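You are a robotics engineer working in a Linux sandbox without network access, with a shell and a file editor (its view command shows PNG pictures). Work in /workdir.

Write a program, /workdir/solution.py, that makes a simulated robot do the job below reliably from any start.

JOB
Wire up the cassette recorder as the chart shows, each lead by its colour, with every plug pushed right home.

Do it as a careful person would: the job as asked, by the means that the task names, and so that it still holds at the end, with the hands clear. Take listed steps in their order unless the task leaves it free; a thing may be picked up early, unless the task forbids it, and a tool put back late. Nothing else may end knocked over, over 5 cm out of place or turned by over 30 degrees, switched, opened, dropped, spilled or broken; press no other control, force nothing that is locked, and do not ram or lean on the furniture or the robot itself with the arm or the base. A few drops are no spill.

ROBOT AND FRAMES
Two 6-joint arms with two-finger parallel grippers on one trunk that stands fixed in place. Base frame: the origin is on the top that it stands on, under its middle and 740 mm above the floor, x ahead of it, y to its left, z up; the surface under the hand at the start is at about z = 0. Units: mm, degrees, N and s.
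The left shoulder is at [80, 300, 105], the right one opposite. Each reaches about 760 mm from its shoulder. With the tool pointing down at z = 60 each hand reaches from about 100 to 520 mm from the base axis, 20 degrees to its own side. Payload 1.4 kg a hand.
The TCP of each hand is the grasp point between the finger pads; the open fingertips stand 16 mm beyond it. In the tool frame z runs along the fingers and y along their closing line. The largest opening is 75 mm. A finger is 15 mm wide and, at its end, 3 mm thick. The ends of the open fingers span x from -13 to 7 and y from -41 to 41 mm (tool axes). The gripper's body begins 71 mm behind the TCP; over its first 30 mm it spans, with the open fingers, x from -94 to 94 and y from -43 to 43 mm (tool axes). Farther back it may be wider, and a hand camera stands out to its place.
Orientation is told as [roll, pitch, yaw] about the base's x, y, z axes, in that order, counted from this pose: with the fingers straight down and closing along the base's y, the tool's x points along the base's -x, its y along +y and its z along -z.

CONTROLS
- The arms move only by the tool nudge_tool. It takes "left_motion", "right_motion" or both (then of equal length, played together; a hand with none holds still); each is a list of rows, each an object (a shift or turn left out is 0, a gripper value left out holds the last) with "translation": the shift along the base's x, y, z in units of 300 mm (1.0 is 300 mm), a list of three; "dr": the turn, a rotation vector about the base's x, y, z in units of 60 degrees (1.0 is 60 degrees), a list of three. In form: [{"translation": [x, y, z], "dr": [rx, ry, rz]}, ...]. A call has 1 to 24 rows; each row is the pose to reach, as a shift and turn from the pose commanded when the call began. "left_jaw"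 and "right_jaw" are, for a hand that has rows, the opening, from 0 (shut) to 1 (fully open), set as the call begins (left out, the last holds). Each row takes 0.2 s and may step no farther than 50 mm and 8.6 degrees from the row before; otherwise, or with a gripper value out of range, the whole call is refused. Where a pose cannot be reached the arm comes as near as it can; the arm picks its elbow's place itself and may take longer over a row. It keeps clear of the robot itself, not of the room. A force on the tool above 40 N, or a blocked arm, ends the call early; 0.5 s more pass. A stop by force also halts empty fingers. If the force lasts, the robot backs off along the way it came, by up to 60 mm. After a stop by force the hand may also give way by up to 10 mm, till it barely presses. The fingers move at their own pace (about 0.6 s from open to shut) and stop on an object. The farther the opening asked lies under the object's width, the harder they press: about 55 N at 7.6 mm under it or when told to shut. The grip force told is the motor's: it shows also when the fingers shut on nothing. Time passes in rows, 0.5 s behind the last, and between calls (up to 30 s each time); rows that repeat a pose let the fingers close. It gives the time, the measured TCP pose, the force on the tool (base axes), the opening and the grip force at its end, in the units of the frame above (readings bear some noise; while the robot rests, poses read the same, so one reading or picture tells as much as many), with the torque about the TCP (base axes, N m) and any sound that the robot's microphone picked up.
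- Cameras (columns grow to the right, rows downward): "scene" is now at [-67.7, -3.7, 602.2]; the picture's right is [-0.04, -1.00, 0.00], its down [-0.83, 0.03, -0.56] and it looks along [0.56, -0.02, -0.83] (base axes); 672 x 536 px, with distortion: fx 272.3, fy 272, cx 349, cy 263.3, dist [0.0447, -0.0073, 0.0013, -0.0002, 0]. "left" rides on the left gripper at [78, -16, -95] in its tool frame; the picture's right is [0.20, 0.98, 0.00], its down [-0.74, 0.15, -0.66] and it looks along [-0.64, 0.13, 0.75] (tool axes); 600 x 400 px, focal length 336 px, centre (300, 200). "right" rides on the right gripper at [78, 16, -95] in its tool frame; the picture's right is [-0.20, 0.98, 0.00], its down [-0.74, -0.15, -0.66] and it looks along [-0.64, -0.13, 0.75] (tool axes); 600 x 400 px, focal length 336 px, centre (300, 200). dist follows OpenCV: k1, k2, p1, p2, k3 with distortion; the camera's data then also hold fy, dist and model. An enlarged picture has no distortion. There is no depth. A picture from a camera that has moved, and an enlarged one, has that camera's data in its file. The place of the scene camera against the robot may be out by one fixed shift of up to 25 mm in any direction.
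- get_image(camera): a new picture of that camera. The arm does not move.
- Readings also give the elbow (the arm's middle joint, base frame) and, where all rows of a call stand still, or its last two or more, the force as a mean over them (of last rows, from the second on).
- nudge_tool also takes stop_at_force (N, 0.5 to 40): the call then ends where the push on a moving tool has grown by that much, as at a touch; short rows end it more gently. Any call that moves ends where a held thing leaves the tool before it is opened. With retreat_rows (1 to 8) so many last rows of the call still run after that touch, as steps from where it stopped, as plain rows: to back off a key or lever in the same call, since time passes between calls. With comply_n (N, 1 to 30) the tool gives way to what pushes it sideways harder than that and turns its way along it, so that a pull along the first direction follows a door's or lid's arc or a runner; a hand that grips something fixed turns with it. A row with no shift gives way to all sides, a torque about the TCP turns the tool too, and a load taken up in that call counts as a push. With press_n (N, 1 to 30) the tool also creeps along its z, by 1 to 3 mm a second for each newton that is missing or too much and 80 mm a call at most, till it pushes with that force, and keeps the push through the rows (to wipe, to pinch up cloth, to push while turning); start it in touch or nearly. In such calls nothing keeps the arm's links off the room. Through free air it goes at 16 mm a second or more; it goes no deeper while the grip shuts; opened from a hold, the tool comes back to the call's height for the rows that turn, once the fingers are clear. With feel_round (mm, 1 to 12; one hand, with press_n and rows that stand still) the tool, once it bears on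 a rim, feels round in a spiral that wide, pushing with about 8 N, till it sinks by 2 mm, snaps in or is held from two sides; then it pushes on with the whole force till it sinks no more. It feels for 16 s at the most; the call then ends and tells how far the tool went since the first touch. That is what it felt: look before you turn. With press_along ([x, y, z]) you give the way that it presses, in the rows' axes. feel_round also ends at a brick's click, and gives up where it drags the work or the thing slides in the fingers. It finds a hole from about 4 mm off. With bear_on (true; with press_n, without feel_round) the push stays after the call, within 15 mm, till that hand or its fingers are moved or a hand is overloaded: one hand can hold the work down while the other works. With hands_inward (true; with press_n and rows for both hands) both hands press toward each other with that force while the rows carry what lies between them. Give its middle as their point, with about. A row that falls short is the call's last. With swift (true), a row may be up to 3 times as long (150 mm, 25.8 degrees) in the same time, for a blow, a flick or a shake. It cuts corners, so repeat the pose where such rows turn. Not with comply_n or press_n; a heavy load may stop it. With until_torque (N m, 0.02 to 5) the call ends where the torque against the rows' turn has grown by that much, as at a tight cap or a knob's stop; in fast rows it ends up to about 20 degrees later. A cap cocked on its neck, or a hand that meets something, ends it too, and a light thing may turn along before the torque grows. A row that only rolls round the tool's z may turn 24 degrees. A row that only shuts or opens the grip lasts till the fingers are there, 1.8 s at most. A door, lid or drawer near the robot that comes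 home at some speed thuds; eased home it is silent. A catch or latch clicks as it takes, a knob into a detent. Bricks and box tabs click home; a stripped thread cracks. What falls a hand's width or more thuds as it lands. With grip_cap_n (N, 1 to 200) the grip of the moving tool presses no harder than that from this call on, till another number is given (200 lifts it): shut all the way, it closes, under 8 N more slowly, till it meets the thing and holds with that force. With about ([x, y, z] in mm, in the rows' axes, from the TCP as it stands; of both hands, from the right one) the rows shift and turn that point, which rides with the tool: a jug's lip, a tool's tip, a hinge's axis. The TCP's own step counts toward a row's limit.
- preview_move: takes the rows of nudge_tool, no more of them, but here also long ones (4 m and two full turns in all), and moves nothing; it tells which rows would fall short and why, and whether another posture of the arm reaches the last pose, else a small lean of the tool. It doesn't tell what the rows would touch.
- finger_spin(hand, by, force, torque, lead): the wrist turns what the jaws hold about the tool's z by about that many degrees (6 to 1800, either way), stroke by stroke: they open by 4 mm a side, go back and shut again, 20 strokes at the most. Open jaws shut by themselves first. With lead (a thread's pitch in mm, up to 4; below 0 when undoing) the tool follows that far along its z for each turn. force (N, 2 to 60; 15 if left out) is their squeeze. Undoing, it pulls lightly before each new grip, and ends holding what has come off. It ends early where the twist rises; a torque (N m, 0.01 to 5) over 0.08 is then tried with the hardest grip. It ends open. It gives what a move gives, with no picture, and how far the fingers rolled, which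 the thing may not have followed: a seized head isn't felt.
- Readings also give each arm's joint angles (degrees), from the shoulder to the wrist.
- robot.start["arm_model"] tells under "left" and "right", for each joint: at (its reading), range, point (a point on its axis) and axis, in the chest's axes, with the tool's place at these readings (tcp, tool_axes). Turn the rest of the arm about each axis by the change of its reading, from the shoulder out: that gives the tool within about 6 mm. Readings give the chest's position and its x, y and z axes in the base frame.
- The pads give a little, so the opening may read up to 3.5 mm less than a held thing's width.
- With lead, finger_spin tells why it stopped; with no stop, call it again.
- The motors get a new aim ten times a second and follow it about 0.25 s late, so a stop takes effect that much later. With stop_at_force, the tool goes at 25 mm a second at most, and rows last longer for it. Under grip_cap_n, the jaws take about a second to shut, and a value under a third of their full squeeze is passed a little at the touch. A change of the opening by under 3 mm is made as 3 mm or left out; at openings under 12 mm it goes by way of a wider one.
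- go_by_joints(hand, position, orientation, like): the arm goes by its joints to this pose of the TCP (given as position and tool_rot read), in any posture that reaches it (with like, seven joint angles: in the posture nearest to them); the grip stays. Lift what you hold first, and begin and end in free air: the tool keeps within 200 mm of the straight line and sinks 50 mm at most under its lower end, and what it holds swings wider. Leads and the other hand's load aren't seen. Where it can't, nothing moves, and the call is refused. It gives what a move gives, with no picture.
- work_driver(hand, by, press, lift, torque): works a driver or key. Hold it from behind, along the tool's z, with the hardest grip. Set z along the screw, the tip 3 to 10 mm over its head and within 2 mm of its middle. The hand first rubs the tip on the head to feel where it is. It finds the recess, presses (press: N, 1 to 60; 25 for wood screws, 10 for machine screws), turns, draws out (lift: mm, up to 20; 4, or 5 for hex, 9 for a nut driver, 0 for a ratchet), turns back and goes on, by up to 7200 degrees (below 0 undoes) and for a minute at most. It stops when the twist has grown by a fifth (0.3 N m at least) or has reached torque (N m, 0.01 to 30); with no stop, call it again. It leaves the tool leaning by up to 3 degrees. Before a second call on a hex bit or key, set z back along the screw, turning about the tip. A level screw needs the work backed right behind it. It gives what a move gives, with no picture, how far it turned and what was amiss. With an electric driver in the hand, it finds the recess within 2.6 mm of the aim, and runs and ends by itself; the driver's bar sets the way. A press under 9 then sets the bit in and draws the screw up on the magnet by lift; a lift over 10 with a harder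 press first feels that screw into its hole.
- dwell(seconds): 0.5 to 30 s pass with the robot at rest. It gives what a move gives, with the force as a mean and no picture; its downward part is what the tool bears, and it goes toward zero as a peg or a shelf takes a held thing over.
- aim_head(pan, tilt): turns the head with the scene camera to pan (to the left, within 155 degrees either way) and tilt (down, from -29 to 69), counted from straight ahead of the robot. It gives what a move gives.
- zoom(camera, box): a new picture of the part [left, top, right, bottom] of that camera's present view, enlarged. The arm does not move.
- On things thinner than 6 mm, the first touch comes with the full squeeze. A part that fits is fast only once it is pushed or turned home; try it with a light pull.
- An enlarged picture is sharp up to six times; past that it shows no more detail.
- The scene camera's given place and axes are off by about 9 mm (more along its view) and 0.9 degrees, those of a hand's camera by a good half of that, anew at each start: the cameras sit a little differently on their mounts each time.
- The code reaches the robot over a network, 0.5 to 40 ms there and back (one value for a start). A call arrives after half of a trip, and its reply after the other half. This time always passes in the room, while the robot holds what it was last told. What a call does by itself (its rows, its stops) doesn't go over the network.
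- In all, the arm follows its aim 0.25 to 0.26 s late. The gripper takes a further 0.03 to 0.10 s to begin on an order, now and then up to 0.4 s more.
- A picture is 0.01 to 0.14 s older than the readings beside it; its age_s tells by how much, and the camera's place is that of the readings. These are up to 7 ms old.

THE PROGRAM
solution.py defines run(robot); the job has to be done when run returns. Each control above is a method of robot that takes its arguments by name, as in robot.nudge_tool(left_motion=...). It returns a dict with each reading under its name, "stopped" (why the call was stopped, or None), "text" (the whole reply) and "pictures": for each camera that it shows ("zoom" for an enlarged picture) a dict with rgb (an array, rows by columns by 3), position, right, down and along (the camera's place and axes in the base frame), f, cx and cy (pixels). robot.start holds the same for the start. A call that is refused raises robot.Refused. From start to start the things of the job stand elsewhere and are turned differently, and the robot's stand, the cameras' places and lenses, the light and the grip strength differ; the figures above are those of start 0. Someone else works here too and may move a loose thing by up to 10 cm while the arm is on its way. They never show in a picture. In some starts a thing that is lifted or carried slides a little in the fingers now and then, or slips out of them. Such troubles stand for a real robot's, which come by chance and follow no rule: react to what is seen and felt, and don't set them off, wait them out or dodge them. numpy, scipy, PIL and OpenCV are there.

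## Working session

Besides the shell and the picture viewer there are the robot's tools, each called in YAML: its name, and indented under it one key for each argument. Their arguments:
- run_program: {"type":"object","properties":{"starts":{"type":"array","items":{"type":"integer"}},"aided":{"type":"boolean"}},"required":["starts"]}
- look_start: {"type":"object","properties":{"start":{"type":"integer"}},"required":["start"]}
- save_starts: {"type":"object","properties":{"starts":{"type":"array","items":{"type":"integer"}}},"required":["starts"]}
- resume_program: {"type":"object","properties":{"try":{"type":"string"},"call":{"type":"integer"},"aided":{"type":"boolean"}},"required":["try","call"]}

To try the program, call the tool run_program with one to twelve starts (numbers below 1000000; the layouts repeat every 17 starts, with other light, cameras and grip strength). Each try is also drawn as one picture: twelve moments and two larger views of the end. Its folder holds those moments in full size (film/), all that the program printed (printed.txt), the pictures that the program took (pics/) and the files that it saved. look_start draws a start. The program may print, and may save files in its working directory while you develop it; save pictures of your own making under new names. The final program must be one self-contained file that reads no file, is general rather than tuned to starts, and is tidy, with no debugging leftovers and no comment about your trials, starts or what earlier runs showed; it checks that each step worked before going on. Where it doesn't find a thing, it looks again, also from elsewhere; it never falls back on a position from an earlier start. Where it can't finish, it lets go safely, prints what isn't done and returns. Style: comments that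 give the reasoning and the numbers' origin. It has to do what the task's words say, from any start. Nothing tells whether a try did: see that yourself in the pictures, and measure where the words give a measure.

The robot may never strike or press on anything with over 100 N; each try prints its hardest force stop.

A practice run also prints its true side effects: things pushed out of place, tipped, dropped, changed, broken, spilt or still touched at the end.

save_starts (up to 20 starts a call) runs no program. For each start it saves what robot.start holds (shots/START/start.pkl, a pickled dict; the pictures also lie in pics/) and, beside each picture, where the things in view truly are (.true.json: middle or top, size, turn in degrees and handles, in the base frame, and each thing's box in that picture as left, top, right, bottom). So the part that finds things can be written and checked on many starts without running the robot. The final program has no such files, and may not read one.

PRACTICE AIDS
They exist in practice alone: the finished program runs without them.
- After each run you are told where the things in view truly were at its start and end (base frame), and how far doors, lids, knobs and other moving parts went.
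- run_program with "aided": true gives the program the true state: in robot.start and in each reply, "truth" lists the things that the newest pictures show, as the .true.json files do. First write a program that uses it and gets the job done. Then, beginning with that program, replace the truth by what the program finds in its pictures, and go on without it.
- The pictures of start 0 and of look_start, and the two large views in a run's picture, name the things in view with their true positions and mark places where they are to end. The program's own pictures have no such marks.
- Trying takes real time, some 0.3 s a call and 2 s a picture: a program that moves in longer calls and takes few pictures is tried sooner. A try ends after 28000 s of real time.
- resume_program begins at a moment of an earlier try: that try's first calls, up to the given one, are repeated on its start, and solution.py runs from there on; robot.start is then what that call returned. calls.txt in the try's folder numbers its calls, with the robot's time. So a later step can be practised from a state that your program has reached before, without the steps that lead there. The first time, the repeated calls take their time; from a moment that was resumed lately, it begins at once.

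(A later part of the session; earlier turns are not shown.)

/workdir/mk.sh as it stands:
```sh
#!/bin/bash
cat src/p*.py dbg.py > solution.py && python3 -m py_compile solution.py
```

```bash
cd /workdir && ls && ./mk.sh && wc -l solution.py src/*.py && cat src/p6_table.py
```

```text
__pycache__
dbg.py
dev.py
e.py
kin.py
lg.sh
m0.py
m1.py
mk.sh
old_finger_fit.py
pics
runs
shots
sm.py
solution.py
src
src017
start0
t.py
t2.py
th.py
tile.py
trans.py
tv.py
v
vw.sh
x_block.py
xlib.py
xs.py
  1499 solution.py
   142 src/p1_geom.py
   166 src/p2_rack.py
   189 src/p3_plugs.py
   132 src/p4_arm.py
   216 src/p5_hand.py
   218 src/p6_table.py
   412 src/p7_job.py
  2974 total
# ---------------------------------------------------------------- what lies on the table

# The chart's sockets for each lead, counted from the left.
WIRING = {"blue": (0, 3), "white": (1, 4), "red": (2, 5), "yellow": (6, 9), "black": (7, 10), "green": (8, 11)}
COLOUR = {socket: colour for colour, pair in WIRING.items() for socket in pair}
PARTNER = {socket: sum(pair) - socket for pair in WIRING.values() for socket in pair}
TABLE_GRID = Grid([-12, 540, 8], -Y, -X, (1080, 330), 1.0)
CABLE = 300.0  # a lead's length between its strain reliefs


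def gripper_points(jaw):
    """Points on the gripper's hull in the tool frame.  The flare's slope was found by touch."""
    points = []
    for z in np.arange(16, -101, -6.0):
        share = min((16 - z) / 80, 1)
        half = np.interp(z, [-64, -20, 16], [45, jaw / 2 + 11.8, jaw / 2 + 3])
        points += itertools.product(np.linspace(-4.5 - 90 * share, 6 + 30 * share, 6), (-half, 0, half), [z])
    points += itertools.product((57, 99), (-37, 0, 37), (-116, -80))  # the camera
    points += itertools.product((-40, 0, 40), (-40, 0, 40), (-130, -160, -190))  # the wrist
    return np.array(points)


def in_socket(socket, gap=0.0):
    return Pose(np.eye(3), SOCKETS[socket] - gap * X)


def lead_points(one, other):
    """Points along a lead whose plugs have these poses, from one's front to the other's.  The cable is
    stiff enough to form a bow, and from a socket it sinks to the table within about 130 mm."""
    t = np.linspace(0, 1, 60)[:, None]
    ends = [plug(-(BODY + RELIEF) * X) for plug in (one, other)]
    inward, bows = (ends[1] - ends[0]) / 5, np.arange(20, 300, 8.0)[:, None, None]
    knots = [ends[0], ends[0] - bows * one.R[:, 0] + inward, ends[1] - bows * other.R[:, 0] - inward, ends[1]]
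    paths = sum(weight * t ** k * (1 - t) ** (3 - k) * knots[k] for k, weight in enumerate((1, 3, 3, 1)))
    path = paths[abs(np.linalg.norm(np.diff(paths, axis=1), axis=2).sum(1) - CABLE).argmin()]
    share = np.maximum(1 - CABLE * t / 130, 0)
    path[:, 2:] = ends[0][2] * share + ends[1][2] * share[::-1]
    body = np.arange(0, -BODY - RELIEF, -5)[:, None] * X
    return np.vstack([one(body), path, other(body[::-1])])


class Table:
    """The plugs, cables and other things as the scene camera's views show them (rack frame)."""

    def __init__(self, views):
        self.camera = views[0]
        image, seen = TABLE_GRID.paint(views)
        seen[0] = False  # beyond the grid's first row lies the devices' board
        # Glare and shade turn patches of the table grey, but unlike a lead they have no sharp contrast.
        around = cv2.medianBlur(np.clip(image, 0, 255).astype(np.uint8), 41)
        contrast = np.linalg.norm(np.log((image + 12) / (around + 12.0)), axis=-1)
        # What is much wider than a plug is something else: a box, a book or one of the arms.
        other = ((likeness(image, "table") < 0.5) & seen).astype(np.uint8)
        bulk = cv2.morphologyEx(other, cv2.MORPH_OPEN, np.ones((25, 25), np.uint8))
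        self.bulk = cv2.dilate(bulk, np.ones((15, 15), np.uint8))
        weight = np.clip((contrast - 0.3) / 0.25, 0, 1).astype(np.float32) * (seen & (self.bulk == 0))
        self.likes = {colour: likeness(image, colour) * weight for colour in WIRING}
        self.gaps = {}  # for each socket with its plug in it, how far that stands off
        self.loose = {}  # for the other sockets, where their plugs lie
        for socket, colour in COLOUR.items():
            gap = fit_seated(views, colour, socket)
            if gap is not None:
                self.gaps[socket] = gap
                # Seen from above, the seated plug lies over the table too.
                ends = self.flattened(in_socket(socket, gap)([0 * X, -(BODY + RELIEF) * X]))
                cv2.line(self.likes[colour], *TABLE_GRID.pixel(ends).astype(int).tolist(), 0, 14)
        # These maps lack the thin fringes in which one colour mixes with the table's into another.
        self.solid = {colour: cv2.medianBlur(like, 5) for colour, like in self.likes.items()}
        for colour, pair in WIRING.items():
            self.find_loose(views, colour, [socket for socket in pair if socket not in self.gaps])
        self.leads = {pair: self.trace(colour, pair) for colour, pair in WIRING.items()}
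        self.image = image  #DBG

    def flattened(self, points):
        return self.camera.hit(self.camera.project(points), 2, TABLE_GRID.origin[2])

    def find_loose(self, views, colour, sockets):
        if not sockets:
            return
        # Where another cable crosses a plug, the plug is taken to go on underneath.
        like, others = self.likes[colour], np.max([self.solid[c] for c in WIRING if c != colour], 0)
        like = np.maximum(like, cv2.dilate(like, np.ones((5, 5), np.uint8)) * others)
        fits = []
        for rough, guess in plug_guesses(like, TABLE_GRID)[:5]:
            pose, fine = fit_lying(views, colour, guess)
            fits.append((rough + 2 * fine, pose))
        fits.sort(key=lambda fit: -fit[0])
        DBG('lying', None, None, (colour, len(sockets), [round(float(f[0]), 2) for f in fits]), quiet=True)
        # Plugs score from 1.4 to 2.6, even under a cable; the bends of a cable mostly stay under 1.
        plugs = [pose for score, pose in fits if score > 1.0][:len(sockets)]
        if len(plugs) == 1:
            sockets = sorted(sockets, key=lambda socket: abs(SOCKET_Y[socket] - plugs[0].p[1]))
        # The left plug takes the left socket, so that the lead isn't twisted.
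        self.loose.update(zip(sockets, sorted(plugs, key=lambda plug: -plug(-BODY * X)[1])))

    def trace(self, colour, pair):
        """Points on a lead as it is seen, each at the height that its bow should have there."""
        bow = lead_points(*(self.loose.get(socket, in_socket(socket)) for socket in pair))
        points = TABLE_GRID.point(2 * np.argwhere(self.solid[colour][::2, ::2] > 0.5)[:, ::-1])
        for socket, plug in self.loose.items():
            if socket not in pair:  # other plugs' pins and highlights look white
                x, y, _ = plug.inv()(points).T
                points = points[(abs(x + 10) > 28) | (abs(y) > 7.5)]
        gaps = np.linalg.norm(points[:, None] - self.flattened(bow), axis=2)
        near = gaps.min(1) < 70
        points = self.camera.hit(self.camera.project(points[near]), 2, bow[gaps[near].argmin(1), 2:])
        return np.vstack([points, bow[:10], bow[-10:]])

    def clearance(self, tool, jaw, own=None):
        """How far the gripper at that pose keeps from the devices, the plugs in them and other things."""
        points = tool(gripper_points(jaw))
        boxes = [((0, low, 0), (400, high, top)) for low, high, top in FACES]
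        boxes += [((-12, -343, 0), (400, 333, BOARD_TOP))]
        boxes += [((8, -190, 0), (55, -146, 200)), ((65, -999, 0), (400, 999, 999))]  # microphone, chart
        boxes += [((-12, 350, 0), (400, 999, 250)), ((-12, -999, 0), (400, -360, 250))]  # not looked at
        boxes += [(SOCKETS[socket] - [BODY + 4 + gap, RADIUS, RADIUS], SOCKETS[socket] + [0, RADIUS, RADIUS])
                  for socket, gap in self.gaps.items() if socket != own]
        low, high = np.array(boxes, float).transpose(1, 0, 2)[:, :, None]
        aside = points[(points[:, 2] < 200) & (abs(points[:, 1]) > 350) & (points[:, 0] > -230)]
        if len(aside) and sample(self.bulk, TABLE_GRID.pixel(aside)).any():
            return 0.0
        return np.linalg.norm(np.maximum(np.maximum(low - points, points - high), 0), axis=-1).min()


# ---------------------------------------------------------------- the order of the plugs
# The leads overlap, so each connected cable comes to lie across plugs that are still loose, and the
# fingers would catch it along with them.  The factors below were fitted to pictures of such leads.

def cover(plug, points, slope=1.0):
    """From 0 to 1, how much a lead with these points lies over a plug or in the way of the fingers."""
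    x, y, z = plug.inv()(points).T
    # The fingers come down behind x = -10 and slope up to the rear at 45 degrees.  Ahead of them only
    # what lies on the plug itself matters.
    lengthwise = np.maximum(-31 - slope * np.maximum(z, 0) - x, x - np.where(z > 15, -10, 12))
    sideways = abs(y) - np.where(x < -10, 12, 5)
    return np.exp(-np.hypot(np.maximum(lengthwise, 0), np.maximum(sideways, 0)).min() / 7)


def tethered(socket, x, y):
    """A plug at that place as the cable's spring turns it when the other end is in its socket."""
    side = np.sign(socket - PARTNER[socket])
    apart = side * (SOCKET_Y[PARTNER[socket]] - y)
    return lying(x, y, side * (45 + 0.727 * x - 0.415 * apart - 0.0025 * x * apart))


def dragged(socket, plug):
    """Where a plug comes to lie when the other end is put into its socket, to about 7 mm."""
    side, (x, y, _) = np.sign(socket - PARTNER[socket]), plug.p
    apart = side * (SOCKET_Y[PARTNER[socket]] - y)
    ahead, closer = 22.7 - 0.1 * x - 0.3 * min(apart, 100), 0.2 * x + 0.07 * apart - 3
    return tethered(socket, min(x + ahead, -26), y + side * closer)


def relaid(loose, socket, x, y):
    """The loose plugs after one of them has been laid at that place."""
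    other = PARTNER[socket]
    if other not in loose or socket not in loose:
        return {**loose, socket: tethered(socket, x, y)}
    # Both ends swing round as one goes ahead, and they splay as they are drawn apart.
    dx, dy, _ = [x, y, 0] - loose[socket].p
    swing = 0.37 * dx * np.sign(socket - other)
    return {**loose, socket: lying(x, y, yaw_of(loose[socket]) + swing + 0.24 * dy),
            other: lying(*loose[other].p[:2], yaw_of(loose[other]) + swing - 0.24 * dy)}


class Outlook:
    """Foresees how hard each loose plug is to take once certain sockets (done) have been served."""

    def __init__(self, loose, leads):
        self.loose, self.leads = loose, leads
        self.pose, self.bow, self.cover = map(functools.cache, (self.pose, self.bow, self.cover))

    def pose(self, socket, done):
        if socket in done or socket not in self.loose:
            return in_socket(socket)
        return dragged(socket, self.loose[socket]) if done else self.loose[socket]

    def bow(self, pair, done):
        return lead_points(*(self.pose(socket, done) for socket in pair))

    def in_the_way(self, socket, pair, done=frozenset()):
        """The points of a lead that may hinder this plug.  Of its own lead, those of the far end."""
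        if socket in pair:
            return self.bow(pair, done)[::1 if socket == pair[0] else -1][32:]
        return self.bow(pair, done) if done or pair not in self.leads else self.leads[pair]

    def around(self, socket):
        return np.vstack([self.in_the_way(socket, pair) for pair in WIRING.values()])

    def cover(self, socket, done, pair, pair_done):
        return cover(self.pose(socket, done), self.in_the_way(socket, pair, pair_done))

    def covered(self, socket, done=frozenset()):
        own = done & {PARTNER[socket]}
        return sum(self.cover(socket, own, pair, done & set(pair)) for pair in WIRING.values())

    def risk(self, socket, done=frozenset()):
        """A plug that lies across, up against the board or at the arms' near limit may need moving too."""
        plug = self.pose(socket, done & {PARTNER[socket]})
        across = np.interp(abs(yaw_of(plug)), [35, 80], [0, 0.6])
        placed = np.interp(plug.p[0], [-130, -95, -40, -25], [0.2, 0, 0, 0.3])
        return min(self.covered(socket, done), 1.3) + across + placed

    def total(self, order):
        return sum(self.risk(socket, frozenset(order[:k])) for k, socket in enumerate(order))

    def orders(self):
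        """For each plug that might go first, the least risk of the whole job and the order with it."""
        def starting_with(socket, done):
            risk, order = best(done | {socket})
            return risk + self.risk(socket, done), (socket,) + order

        @functools.cache
        def best(done):
            return min((starting_with(socket, done) for socket in self.loose if socket not in done), default=(0, ()))
        return [starting_with(socket, frozenset()) for socket in self.loose]
```

```bash
cd /workdir && cat src/p7_job.py | head -420
```

```text
# ---------------------------------------------------------------- the job

# With less lean the fingers' flare meets the devices' top edges before a plug is home; from 50
# degrees on the camera would meet the table.
LEAN = 46.0
JAW = 21.0  # 4.5 mm of play to each side of a plug, yet narrow enough to pass between cables
HIGH = 150.0  # the TCP's height on its way, over the devices' tops
PUSH = 32.0  # N; plugs need up to about 25
STEPS = 32  # twelve plugs, and some to be moved aside or tried again


def raised(pose, height):
    return Pose(pose.R, pose.p + height * Z)


def overhead(pose):
    return Pose(pose.R, [*pose.p[:2], HIGH])


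def grip_at(along, lean, flip=0):
    """The tool in a plug's frame, with its fingertips that far along and level with the underside."""
    R = tool_axes(lean, flip)
    corners = np.array([[6, 0, 16], [-4.5, 0, 16]]) @ R.T
    return Pose(R, along * X - corners.mean(0) * [1, 1, 0] - (RADIUS + corners[:, 2].min()) * Z)


GRIP = grip_at(-17.5, LEAN)  # on the body's back half, which leaves the front clear of the devices


class Job:
    def __init__(self, robot):
        self.robot = robot
        self.hands = [Hand(robot, "left"), Hand(robot, "right")]
        self.table = self.outlook = None
        self.misses = []  # where attempts on loose plugs failed: (colour, place)
        self.spots = []  # where plugs were laid down: (socket, place)
        self.presses = [0] * len(SOCKETS)  # how often each seated plug was taken again
        self.moves = [0] * len(SOCKETS)  # how often each plug was moved aside since it was last tried
        self.carried = None  # the grip on a plug that is off the table and out of its socket

    def prepare(self):
        for hand in self.hands:
            hand.calibrate()
            x, y, _ = hand.arm.read.p
            hand.arm.move(Pose(tool_axes(20, 0), [min(x, 300), y, 170]))
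            hand.park()
        for pan in (0, -12, 12):
            self.robot.aim_head(pan=pan, tilt=52)
            camera = View.of(self.robot.get_image(camera="scene")["pictures"]["scene"])
            pose = find_rack([scene_zoom(self.robot, camera, [370, y, 20], 250) for y in (280, -40, -340)])
            if pose:
                views = [scene_zoom(self.robot, camera.at(pose), [0, y, 65], 150) for y in (235, 0, -235)]
                pose = refine_scene_pose(views, pose)
            if pose:
                break
        else:
            raise GiveUp("the devices were not found")
        self.camera = camera.at(pose)
        faces = Faces([view.at(pose) for view in views])
        rack = camera.pose @ pose.inv()
        for hand in self.hands:
            hand.faces, hand.base = faces, Pose(turn(rotvec(rack.R) * Z), rack.p * [1, 1, 0]).inv()
            # The scene camera may be out by 25 mm, so each hand first looks from well away.
            for y in (130, 60, 200):
                pose = Pose(tool_axes(LEAN, 0), [-90, y * hand.out, 100])
                if hand.arm.reaches([hand.aim_for(overhead(pose)), hand.aim_for(pose)]):
                    hand.go(overhead(pose), step=45)
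                    hand.go(pose)
                    hand.look()
                    hand.go(overhead(pose))
                if hand.looks:
                    break
            else:
                raise GiveUp(f"the {hand.side} hand's camera did not find the devices")
            hand.park()

    def survey(self):
        for wide in (350, 430):
            views = [scene_zoom(self.robot, self.camera, [-110, y, 10], 175) for y in (375, 125, -125, -375)]
            self.table = Table(views)
            self.outlook = Outlook(self.table.loose, self.table.leads)
            if len(self.table.gaps) + len(self.table.loose) == len(SOCKETS) or wide > 350:
                break
            for hand in self.hands:  # an arm or its shadow may hide a plug
                hand.park(430)
        DBG('table', self.table, None, None)

    def proud(self):
        """The sockets whose plugs aren't home.  Home plugs read up to 0.4 mm, rarely more, and those
        short of their detent 3 mm or more; what lies between is settled by one more press."""
        return [socket for socket, gap in self.table.gaps.items() if gap > (1.5 if self.presses[socket] else 0.7)]

    def work(self):
        self.prepare()
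        self.survey()
        for _ in range(STEPS):
            if not (any(self.press_again(socket) for socket in self.proud()) or self.next_plug()):
                break
            self.survey()

    def undone(self):
        return [f"the {COLOUR[socket]} plug is not home in {name}" for socket, name in enumerate(SOCKET_NAMES)
                if not self.table or socket not in self.table.gaps or socket in self.proud()]

    # ------------------------------------------------------------ choosing

    def failures(self, socket, plug):
        return sum(colour == COLOUR[socket] and np.linalg.norm(place - plug.p) < 20 for colour, place in self.misses)

    def hand_for(self, poses, hands=None, own=None, jaw=JAW):
        """The hand that can come down to each of these poses in turn without meeting anything."""
        if min(pose.R[1, 1] for pose in poses) < np.cos(np.radians(130)):  # as far as the wrist rolls
            return None
        if min(self.table.clearance(raised(pose, z), jaw, own) for pose in poses for z in (0, 30, 60)) < 3:
            return None
        side = np.mean([self.hands[0].base.inv()(pose.p)[1] for pose in poses])
        for hand in hands or self.hands[::1 if side > 0 else -1]:
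            path = [overhead(poses[0])]
            # Each pose is asked for 8 mm nearer to the robot as well, to leave room for corrections.
            for pose in poses:
                path += [raised(pose, 60), pose, Pose(pose.R, pose.p - 8 * X), raised(pose, 60)]
            if hand.arm.reaches([hand.aim_for(pose) for pose in path + [overhead(poses[-1])]]):
                return hand
        return None

    def carrier(self, socket, plug):
        """The hand that can take a plug as it lies and bring it to the socket."""
        return self.hand_for([plug @ GRIP, in_socket(socket, 26) @ GRIP]) if abs(yaw_of(plug)) < 85 else None

    def next_plug(self):
        """Connect the plug that leaves the others lying best, or first move one that is, or would
        come to be, under a cable.  Tells whether there was anything to try."""
        outlook = self.outlook
        failed = {socket: self.failures(socket, plug) for socket, plug in outlook.loose.items()}
        for risk, order in sorted(outlook.orders(), key=lambda option: option[0] + 0.25 * failed[option[1][0]]):
            socket, plug = order[0], outlook.loose[order[0]]
            if failed[socket] >= 8:
                continue
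            hand = self.carrier(socket, plug)
            DBG('plan', None, None, (COLOUR[socket], plug.p, round(yaw_of(plug)), socket, hand and hand.side, round(float(outlook.covered(socket)), 2), failed[socket], order, round(float(risk), 2)))
            # After two failures, too, the plug is taken another way and laid elsewhere.
            hard = outlook.covered(socket) > 0.9 and self.moves[socket] < 2 or failed[socket] % 3 == 2
            if (hard or not hand) and self.move_aside(socket, order, risk + 0.5 if hand else np.inf):
                return True
            if hand:
                for k, other in enumerate(order[1:], 1):
                    then = min(outlook.risk(other, frozenset(order[:n])) for n in (1, k))
                    if then > max(0.6, outlook.risk(other) + 0.2) and not self.moves[other]:
                        if self.move_aside(other, order, risk - 0.3):
                            return True
                self.moves[socket] = 0
                self.attempt(self.connect, hand, socket, plug)
                return True
        return False

    def free_spots(self, socket, plug, order, worst=np.inf, least_way=0):
        """Poses on the table from which the plug could be connected in that order with less than the
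        worst risk for the whole job: the best first, and 20 mm apart."""
        other, spots = self.outlook.pose(PARTNER[socket], frozenset()), []
        leads = {pair: points for pair, points in self.table.leads.items() if socket not in pair}
        for x, apart in itertools.product(range(-50, -126, -15), range(40, 201, 10)):
            y = other.p[1] + apart * np.sign(PARTNER[socket] - socket)
            way = np.linalg.norm(plug.p[:2] - [x, y])
            if way < least_way or abs(y) > 345:
                continue
            outlook = Outlook(relaid(self.table.loose, socket, x, y), leads)
            spot = outlook.loose[socket]
            # Its cable comes to lie over the others; over one that hangs close behind, it tips the plug.
            risk = outlook.total(order) + cover(spot, outlook.around(socket), slope=3) / 2
            tried = sum(s == socket and np.linalg.norm(place - spot.p) < 20 for s, place in self.spots)
            if risk < worst:
                spots.append((risk + way / 300 + 0.2 * (tried + self.failures(socket, spot)), spot))
        kept = []
        for _, spot in sorted(spots, key=lambda pair: pair[0]):
            if all(np.linalg.norm(spot.p - better.p) > 20 for better in kept):
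                kept.append(spot)
                if self.carrier(socket, spot):
                    yield spot

    def other_grips(self, socket, plug):
        """Ways to take a plug only to move it: a hand, the plug as the fingers will turn it, the grip
        and the opening.  The fingers may stand steeper, and close wherever the other leads leave room,
        down to the strain relief.  Closing 35 degrees askew, they turn the plug square to themselves."""
        around = self.outlook.around(socket)[:, :2]

        def hindered(along):
            return np.exp(-np.linalg.norm(around - plug(along * X)[:2], axis=1).min() / 15) + abs(along + 15) / 100
        places = np.roll(sorted((-15, -6, -23, -33), key=hindered), -(self.failures(socket, plug) // 3))
        for along, skew in itertools.product(places, (0, -35 * np.sign(yaw_of(plug)))):
            yaw, jaw = yaw_of(plug) + skew, JAW + 10 * bool(skew)
            taken = lying(*(plug(along * X) - along * heading(yaw))[:2], yaw)
            for lean, flip, hand in itertools.product((25, LEAN, 0, -25), (0, 180), self.hands):
                grip = grip_at(along, lean, flip)
                if self.hand_for([taken @ grip], [hand], jaw=jaw):
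                    yield hand, taken, grip, jaw

    def move_aside(self, socket, order, worst):
        """Lay a plug in a better place, if there is one."""
        plug = self.table.loose[socket]
        spots = list(itertools.islice(self.free_spots(socket, plug, order, worst, least_way=18), 4))
        for hand, taken, grip, jaw in itertools.islice(self.other_grips(socket, plug), 6 if spots else 0):
            # Where the wrist can't turn the plug all the way, it turns it by half.
            for spot, share in itertools.product(spots, (0, 0.5)):
                goal = lying(*spot.p[:2], yaw_of(spot) + share * (yaw_of(taken) - yaw_of(spot)))
                if self.hand_for([taken @ grip, goal @ grip], [hand]):
                    DBG('shift', None, None, (socket, hand.side, plug.p[:2], round(yaw_of(plug)), goal.p[:2], round(yaw_of(goal)), round(grip(16 * Z)[0]), rotvec(grip.R @ TOOL_DOWN)[1:].round(), jaw))
                    self.moves[socket] += 1
                    self.attempt(self.shift, hand, socket, plug, taken, grip, jaw, goal)
                    return True
        return False

    def press_again(self, socket):
        """Press a proud plug; if that was tried, something is caught behind it, so take it out again."""
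        plug = in_socket(socket, self.table.gaps[socket])
        hand = self.presses[socket] < 5 and self.hand_for([plug @ GRIP], own=socket)
        DBG('proud', None, None, (socket, hand and hand.side, self.presses[socket]))
        if hand:
            self.attempt(self.reseat, hand, socket, plug, self.presses[socket] % 2 == 1)
            self.presses[socket] += 1
        return bool(hand)

    # ------------------------------------------------------------ doing

    def attempt(self, action, hand, socket, plug, *details):
        """Do something with a plug, then let go and park the hand whatever came of it."""
        self.carried = None
        try:
            done = action(hand, socket, plug, *details)
        except Stopped:
            done = False
        if not done:
            self.misses.append((COLOUR[socket], plug.p))
        try:
            if self.carried and hand.holding:
                self.lay_aside(hand, socket, plug)
        except Stopped:
            pass
        for back in (6, 0, -6):
            try:
                hand.set_jaw(JAW + 4)
                pose = hand.pose.nudged([-back, 0, 0, 0, 0, 0])
                hand.go(raised(pose, 30), step=15)
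                hand.go(overhead(pose), step=45)
                break
            except Stopped:
                pass
        hand.park()

    def grasp(self, hand, pose, jaw=JAW):
        """Shut the fingers at that pose.  Tells whether they hold anything."""
        hand.go(overhead(pose), step=45, jaw=jaw)
        seen = False
        for height in (70, 30):
            hand.settle(raised(pose, height))
            seen = hand.look() or seen
        # Turned far aside, the camera doesn't see the devices, and the fingers may be 4 mm farther out.
        doubt = 0 if seen else 4
        hand.arm.settle(hand.aim_for(raised(pose, 16 + doubt)), jaw=jaw + 2 * doubt)
        # Aiming 4 mm under the table lays the fingertips on it with a few newtons.
        depth = 4 + doubt if pose.p[2] < SOCKET_Z else 0
        hand.arm.creep([hand.aim_for(raised(pose, z)) for z in np.linspace(14 + doubt, -depth, 10)])
        DBG('down', None, None, ((hand.pose.p - pose.p) @ turn(yaw_of(Pose(pose.R @ turn(90 * Z).T, pose.p)) * Z + 90 * Z), hand.arm.force, seen))
        hand.set_jaw(0)
        DBG('width', None, None, hand.arm.width)
        return hand.holding

    def lift(self, hand, socket, plug, grip, height):
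        """Raise a plug, but first slide it out from under any cable or plug that it would hook."""
        self.carried, around = grip, self.outlook.around(socket)

        def hooking(slide):
            x, y, _ = (plug.inv()(around) - slide).T
            gap = np.hypot(np.maximum(abs(x + 10) - 24, 0), y).min()  # from its axis, pin to relief
            return np.exp(-max(gap - 6, 0) / 6) + abs(slide[0]) / 150 + abs(slide[1]) / 80
        slides = np.array(list(itertools.product(range(-40, 31, 10), range(-30, 31, 10), [0])))
        for slide in sorted(slides, key=hooking)[:25]:
            pose = Pose(plug.R, plug(slide)) @ grip
            path = [hand.aim_for(raised(pose, z)) for z in (0, height)]
            if plug(slide)[0] < -44 and self.table.clearance(pose, JAW) > 3 and hand.arm.reaches(path):
                break
        else:
            pose = plug @ grip
        DBG('slide', None, None, slide, quiet=not slide.any())
        hand.go(raised(pose, 4), step=8)
        hand.go(raised(pose, height), step=12)

    def put_down(self, hand, socket, spot):
        pose = spot @ self.carried
        self.spots.append((socket, spot.p))
        hand.go(Pose(pose.R, [*pose.p[:2], hand.pose.p[2]]), step=20)
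        hand.settle(raised(pose, 16), step=10)
        hand.arm.creep([hand.aim_for(raised(pose, z)) for z in np.linspace(14, -1, 8)])
        self.carried = None

    def lay_aside(self, hand, socket, plug):
        """Lay a plug that could not be connected on a free spot, to be taken afresh."""
        tool = hand.pose
        hand.go(Pose(tool.R, [min(tool.p[0], -65), *tool.p[1:]]), step=10)
        hand.go(Pose(tool.R, [*hand.pose.p[:2], 70]), step=15)
        spots = self.free_spots(socket, plug, [socket])
        spots = (spot for spot in spots if self.hand_for([spot @ self.carried], [hand]))
        spot = next(spots, lying(-75, tool.p[1], 0))
        DBG('aside', None, None, (socket, spot.p[:2], round(yaw_of(spot))))
        self.put_down(hand, socket, spot)

    def shift(self, hand, socket, plug, taken, grip, jaw, spot):
        # Wider than the plug's corners, the fingers have pinched a cable along with it.
        if not self.grasp(hand, taken @ grip, jaw) or hand.arm.width > 13.5 + jaw - JAW:
            return False
        self.lift(hand, socket, taken, grip, 40)
        self.put_down(hand, socket, spot)
        return True

    def connect(self, hand, socket, plug):
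        if not (self.grasp(hand, plug @ GRIP) and hand.holding_body):
            return False
        # A plug with some way to go is carried over the cables that hang from the sockets.
        over, pin = 28 * (abs(plug.p[1] - SOCKET_Y[socket]) > 25), pin_size(COLOUR[socket])[0]
        self.lift(hand, socket, plug, GRIP, SOCKET_Z - RADIUS + over)
        held = GRIP.inv()
        hand.go(raised(in_socket(socket, pin + 22), over) @ GRIP, step=20)
        hand.look()
        for offset in ((0, 0), (0, 0), (0, 1.5), (0, -1.5), (1.5, 0), (-1.5, 0)):
            hand.settle(in_socket(socket, pin + 11) @ held.inv(), step=15)
            held = hand.held(COLOUR[socket], GRIP.inv())
            if not held or self.table.clearance(in_socket(socket) @ held.inv(), 2 * RADIUS) < 2:
                return False  # the plug was taken badly or has slid in the fingers
            seat = Pose(np.eye(3), SOCKETS[socket] + [0, *offset])
            if not self.line_up(hand, held, pin, seat):
                return False
            if self.enter(hand, held, pin, seat):
                self.carried = None
                self.push_home(hand, held, pin, socket)
                return True
        return False

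    def line_up(self, hand, held, pin, seat):
        """Bring the pin's tip to 3 mm before the hole.  It fails where a cable holds the hand back."""
        hand.look()
        for start in (-9, -4, -4):
            hand.arm.creep([hand.aim_for(Pose(seat.R, seat.p + (depth - pin) * X) @ held.inv())
                            for depth in np.linspace(start, -3, 8)])
            if not hand.look():
                return False
            off = np.linalg.norm((hand.pose(held(pin * X)) - seat.p)[1:])
            DBG('line', None, None, hand.pose(held(pin * X)) - seat.p)
            if off < 1.2:
                break
            hand.arm.aim = hand.arm.read
        return off < 2.5

    def enter(self, hand, held, pin, seat):
        """Bring the pin into the hole with a few newtons.  Tells whether it went in."""
        def tool(depth):
            return Pose(seat.R, seat.p + (depth - pin) * X) @ held.inv()
        tip = held(pin * X)
        hand.arm.creep([hand.pushing(tool(depth), tip, max(depth, 0) / 2) for depth in np.linspace(-3, 7, 14)])
        reached = (hand.sighted() or hand.pose)(tip) - seat.p
        DBG('enter', None, None, (reached, hand.arm.force))
        # A pin that bears on the front reads up to 1.2 mm deep, and one in the hole 2 mm or more.
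        if reached[0] > 1.8 and np.linalg.norm(reached[1:]) < 2.5:
            return True
        hand.arm.creep([hand.pushing(tool(depth), tip, min(depth, 0) / 5) for depth in np.linspace(5, -9, 10)])
        return False

    def push_home(self, hand, held, pin, socket):
        """Push harder step by step, till one step after the plug is seen home."""
        home, tip = in_socket(socket) @ held.inv(), held(pin * X)
        log = []  #DBG
        force, gap = 4, pin
        while force < PUSH:
            was_home = gap < 1.5
            hand.arm.send([hand.pushing(home, tip, force + more) for more in (1, 2, 3, 4)])
            force += 4
            if force >= 16:
                gap = -(hand.sighted() or hand.pose)(held.p)[0]
                log.append(f"{force}/{-hand.arm.force[0]:.0f}N:{gap:.1f}")  #DBG
            if was_home and not self.presses[socket] or -hand.arm.force[0] > 33:
                break
        DBG('push', None, None, ' '.join(log))
        hand.arm.send([hand.pushing(home, tip, eased) for eased in np.linspace(force, 2, 7)])

    def reseat(self, hand, socket, plug, pull):
        if not (self.grasp(hand, plug @ GRIP) and hand.holding_body and hand.look()):
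            return False
        held, pin = hand.pose.inv() @ plug, pin_size(COLOUR[socket])[0]
        if not pull:
            self.push_home(hand, held, pin, socket)
            return True
        # With more than 11 N the wrist would spring down to the table as the plug comes free.
        gaps = np.r_[np.full(6, -plug.p[0]), np.linspace(-plug.p[0], pin + 12, 12)]
        pulls = np.r_[np.linspace(2, 11, 6), np.linspace(11, 0, 12)]
        hand.arm.creep([hand.pushing(in_socket(socket, gap) @ held.inv(), held(pin * X), -force)
                        for gap, force in zip(gaps, pulls)])
        if (hand.sighted() or hand.pose)(held.p)[0] < -pin:
            self.carried = GRIP
        else:
            hand.go(plug @ held.inv(), step=5)
        DBG('pull', None, None, (hand.pose(held.p), bool(self.carried)))
        return True


def run(robot):
    job, reasons = Job(robot), []
    try:
        job.work()
    except GiveUp as reason:
        reasons.append(str(reason))
    except Stopped:
        reasons.append("an arm was stopped")
    reasons += job.undone()
    print(f"Not finished: {'; '.join(reasons)}." if reasons else "All six leads are plugged in and home.")
```

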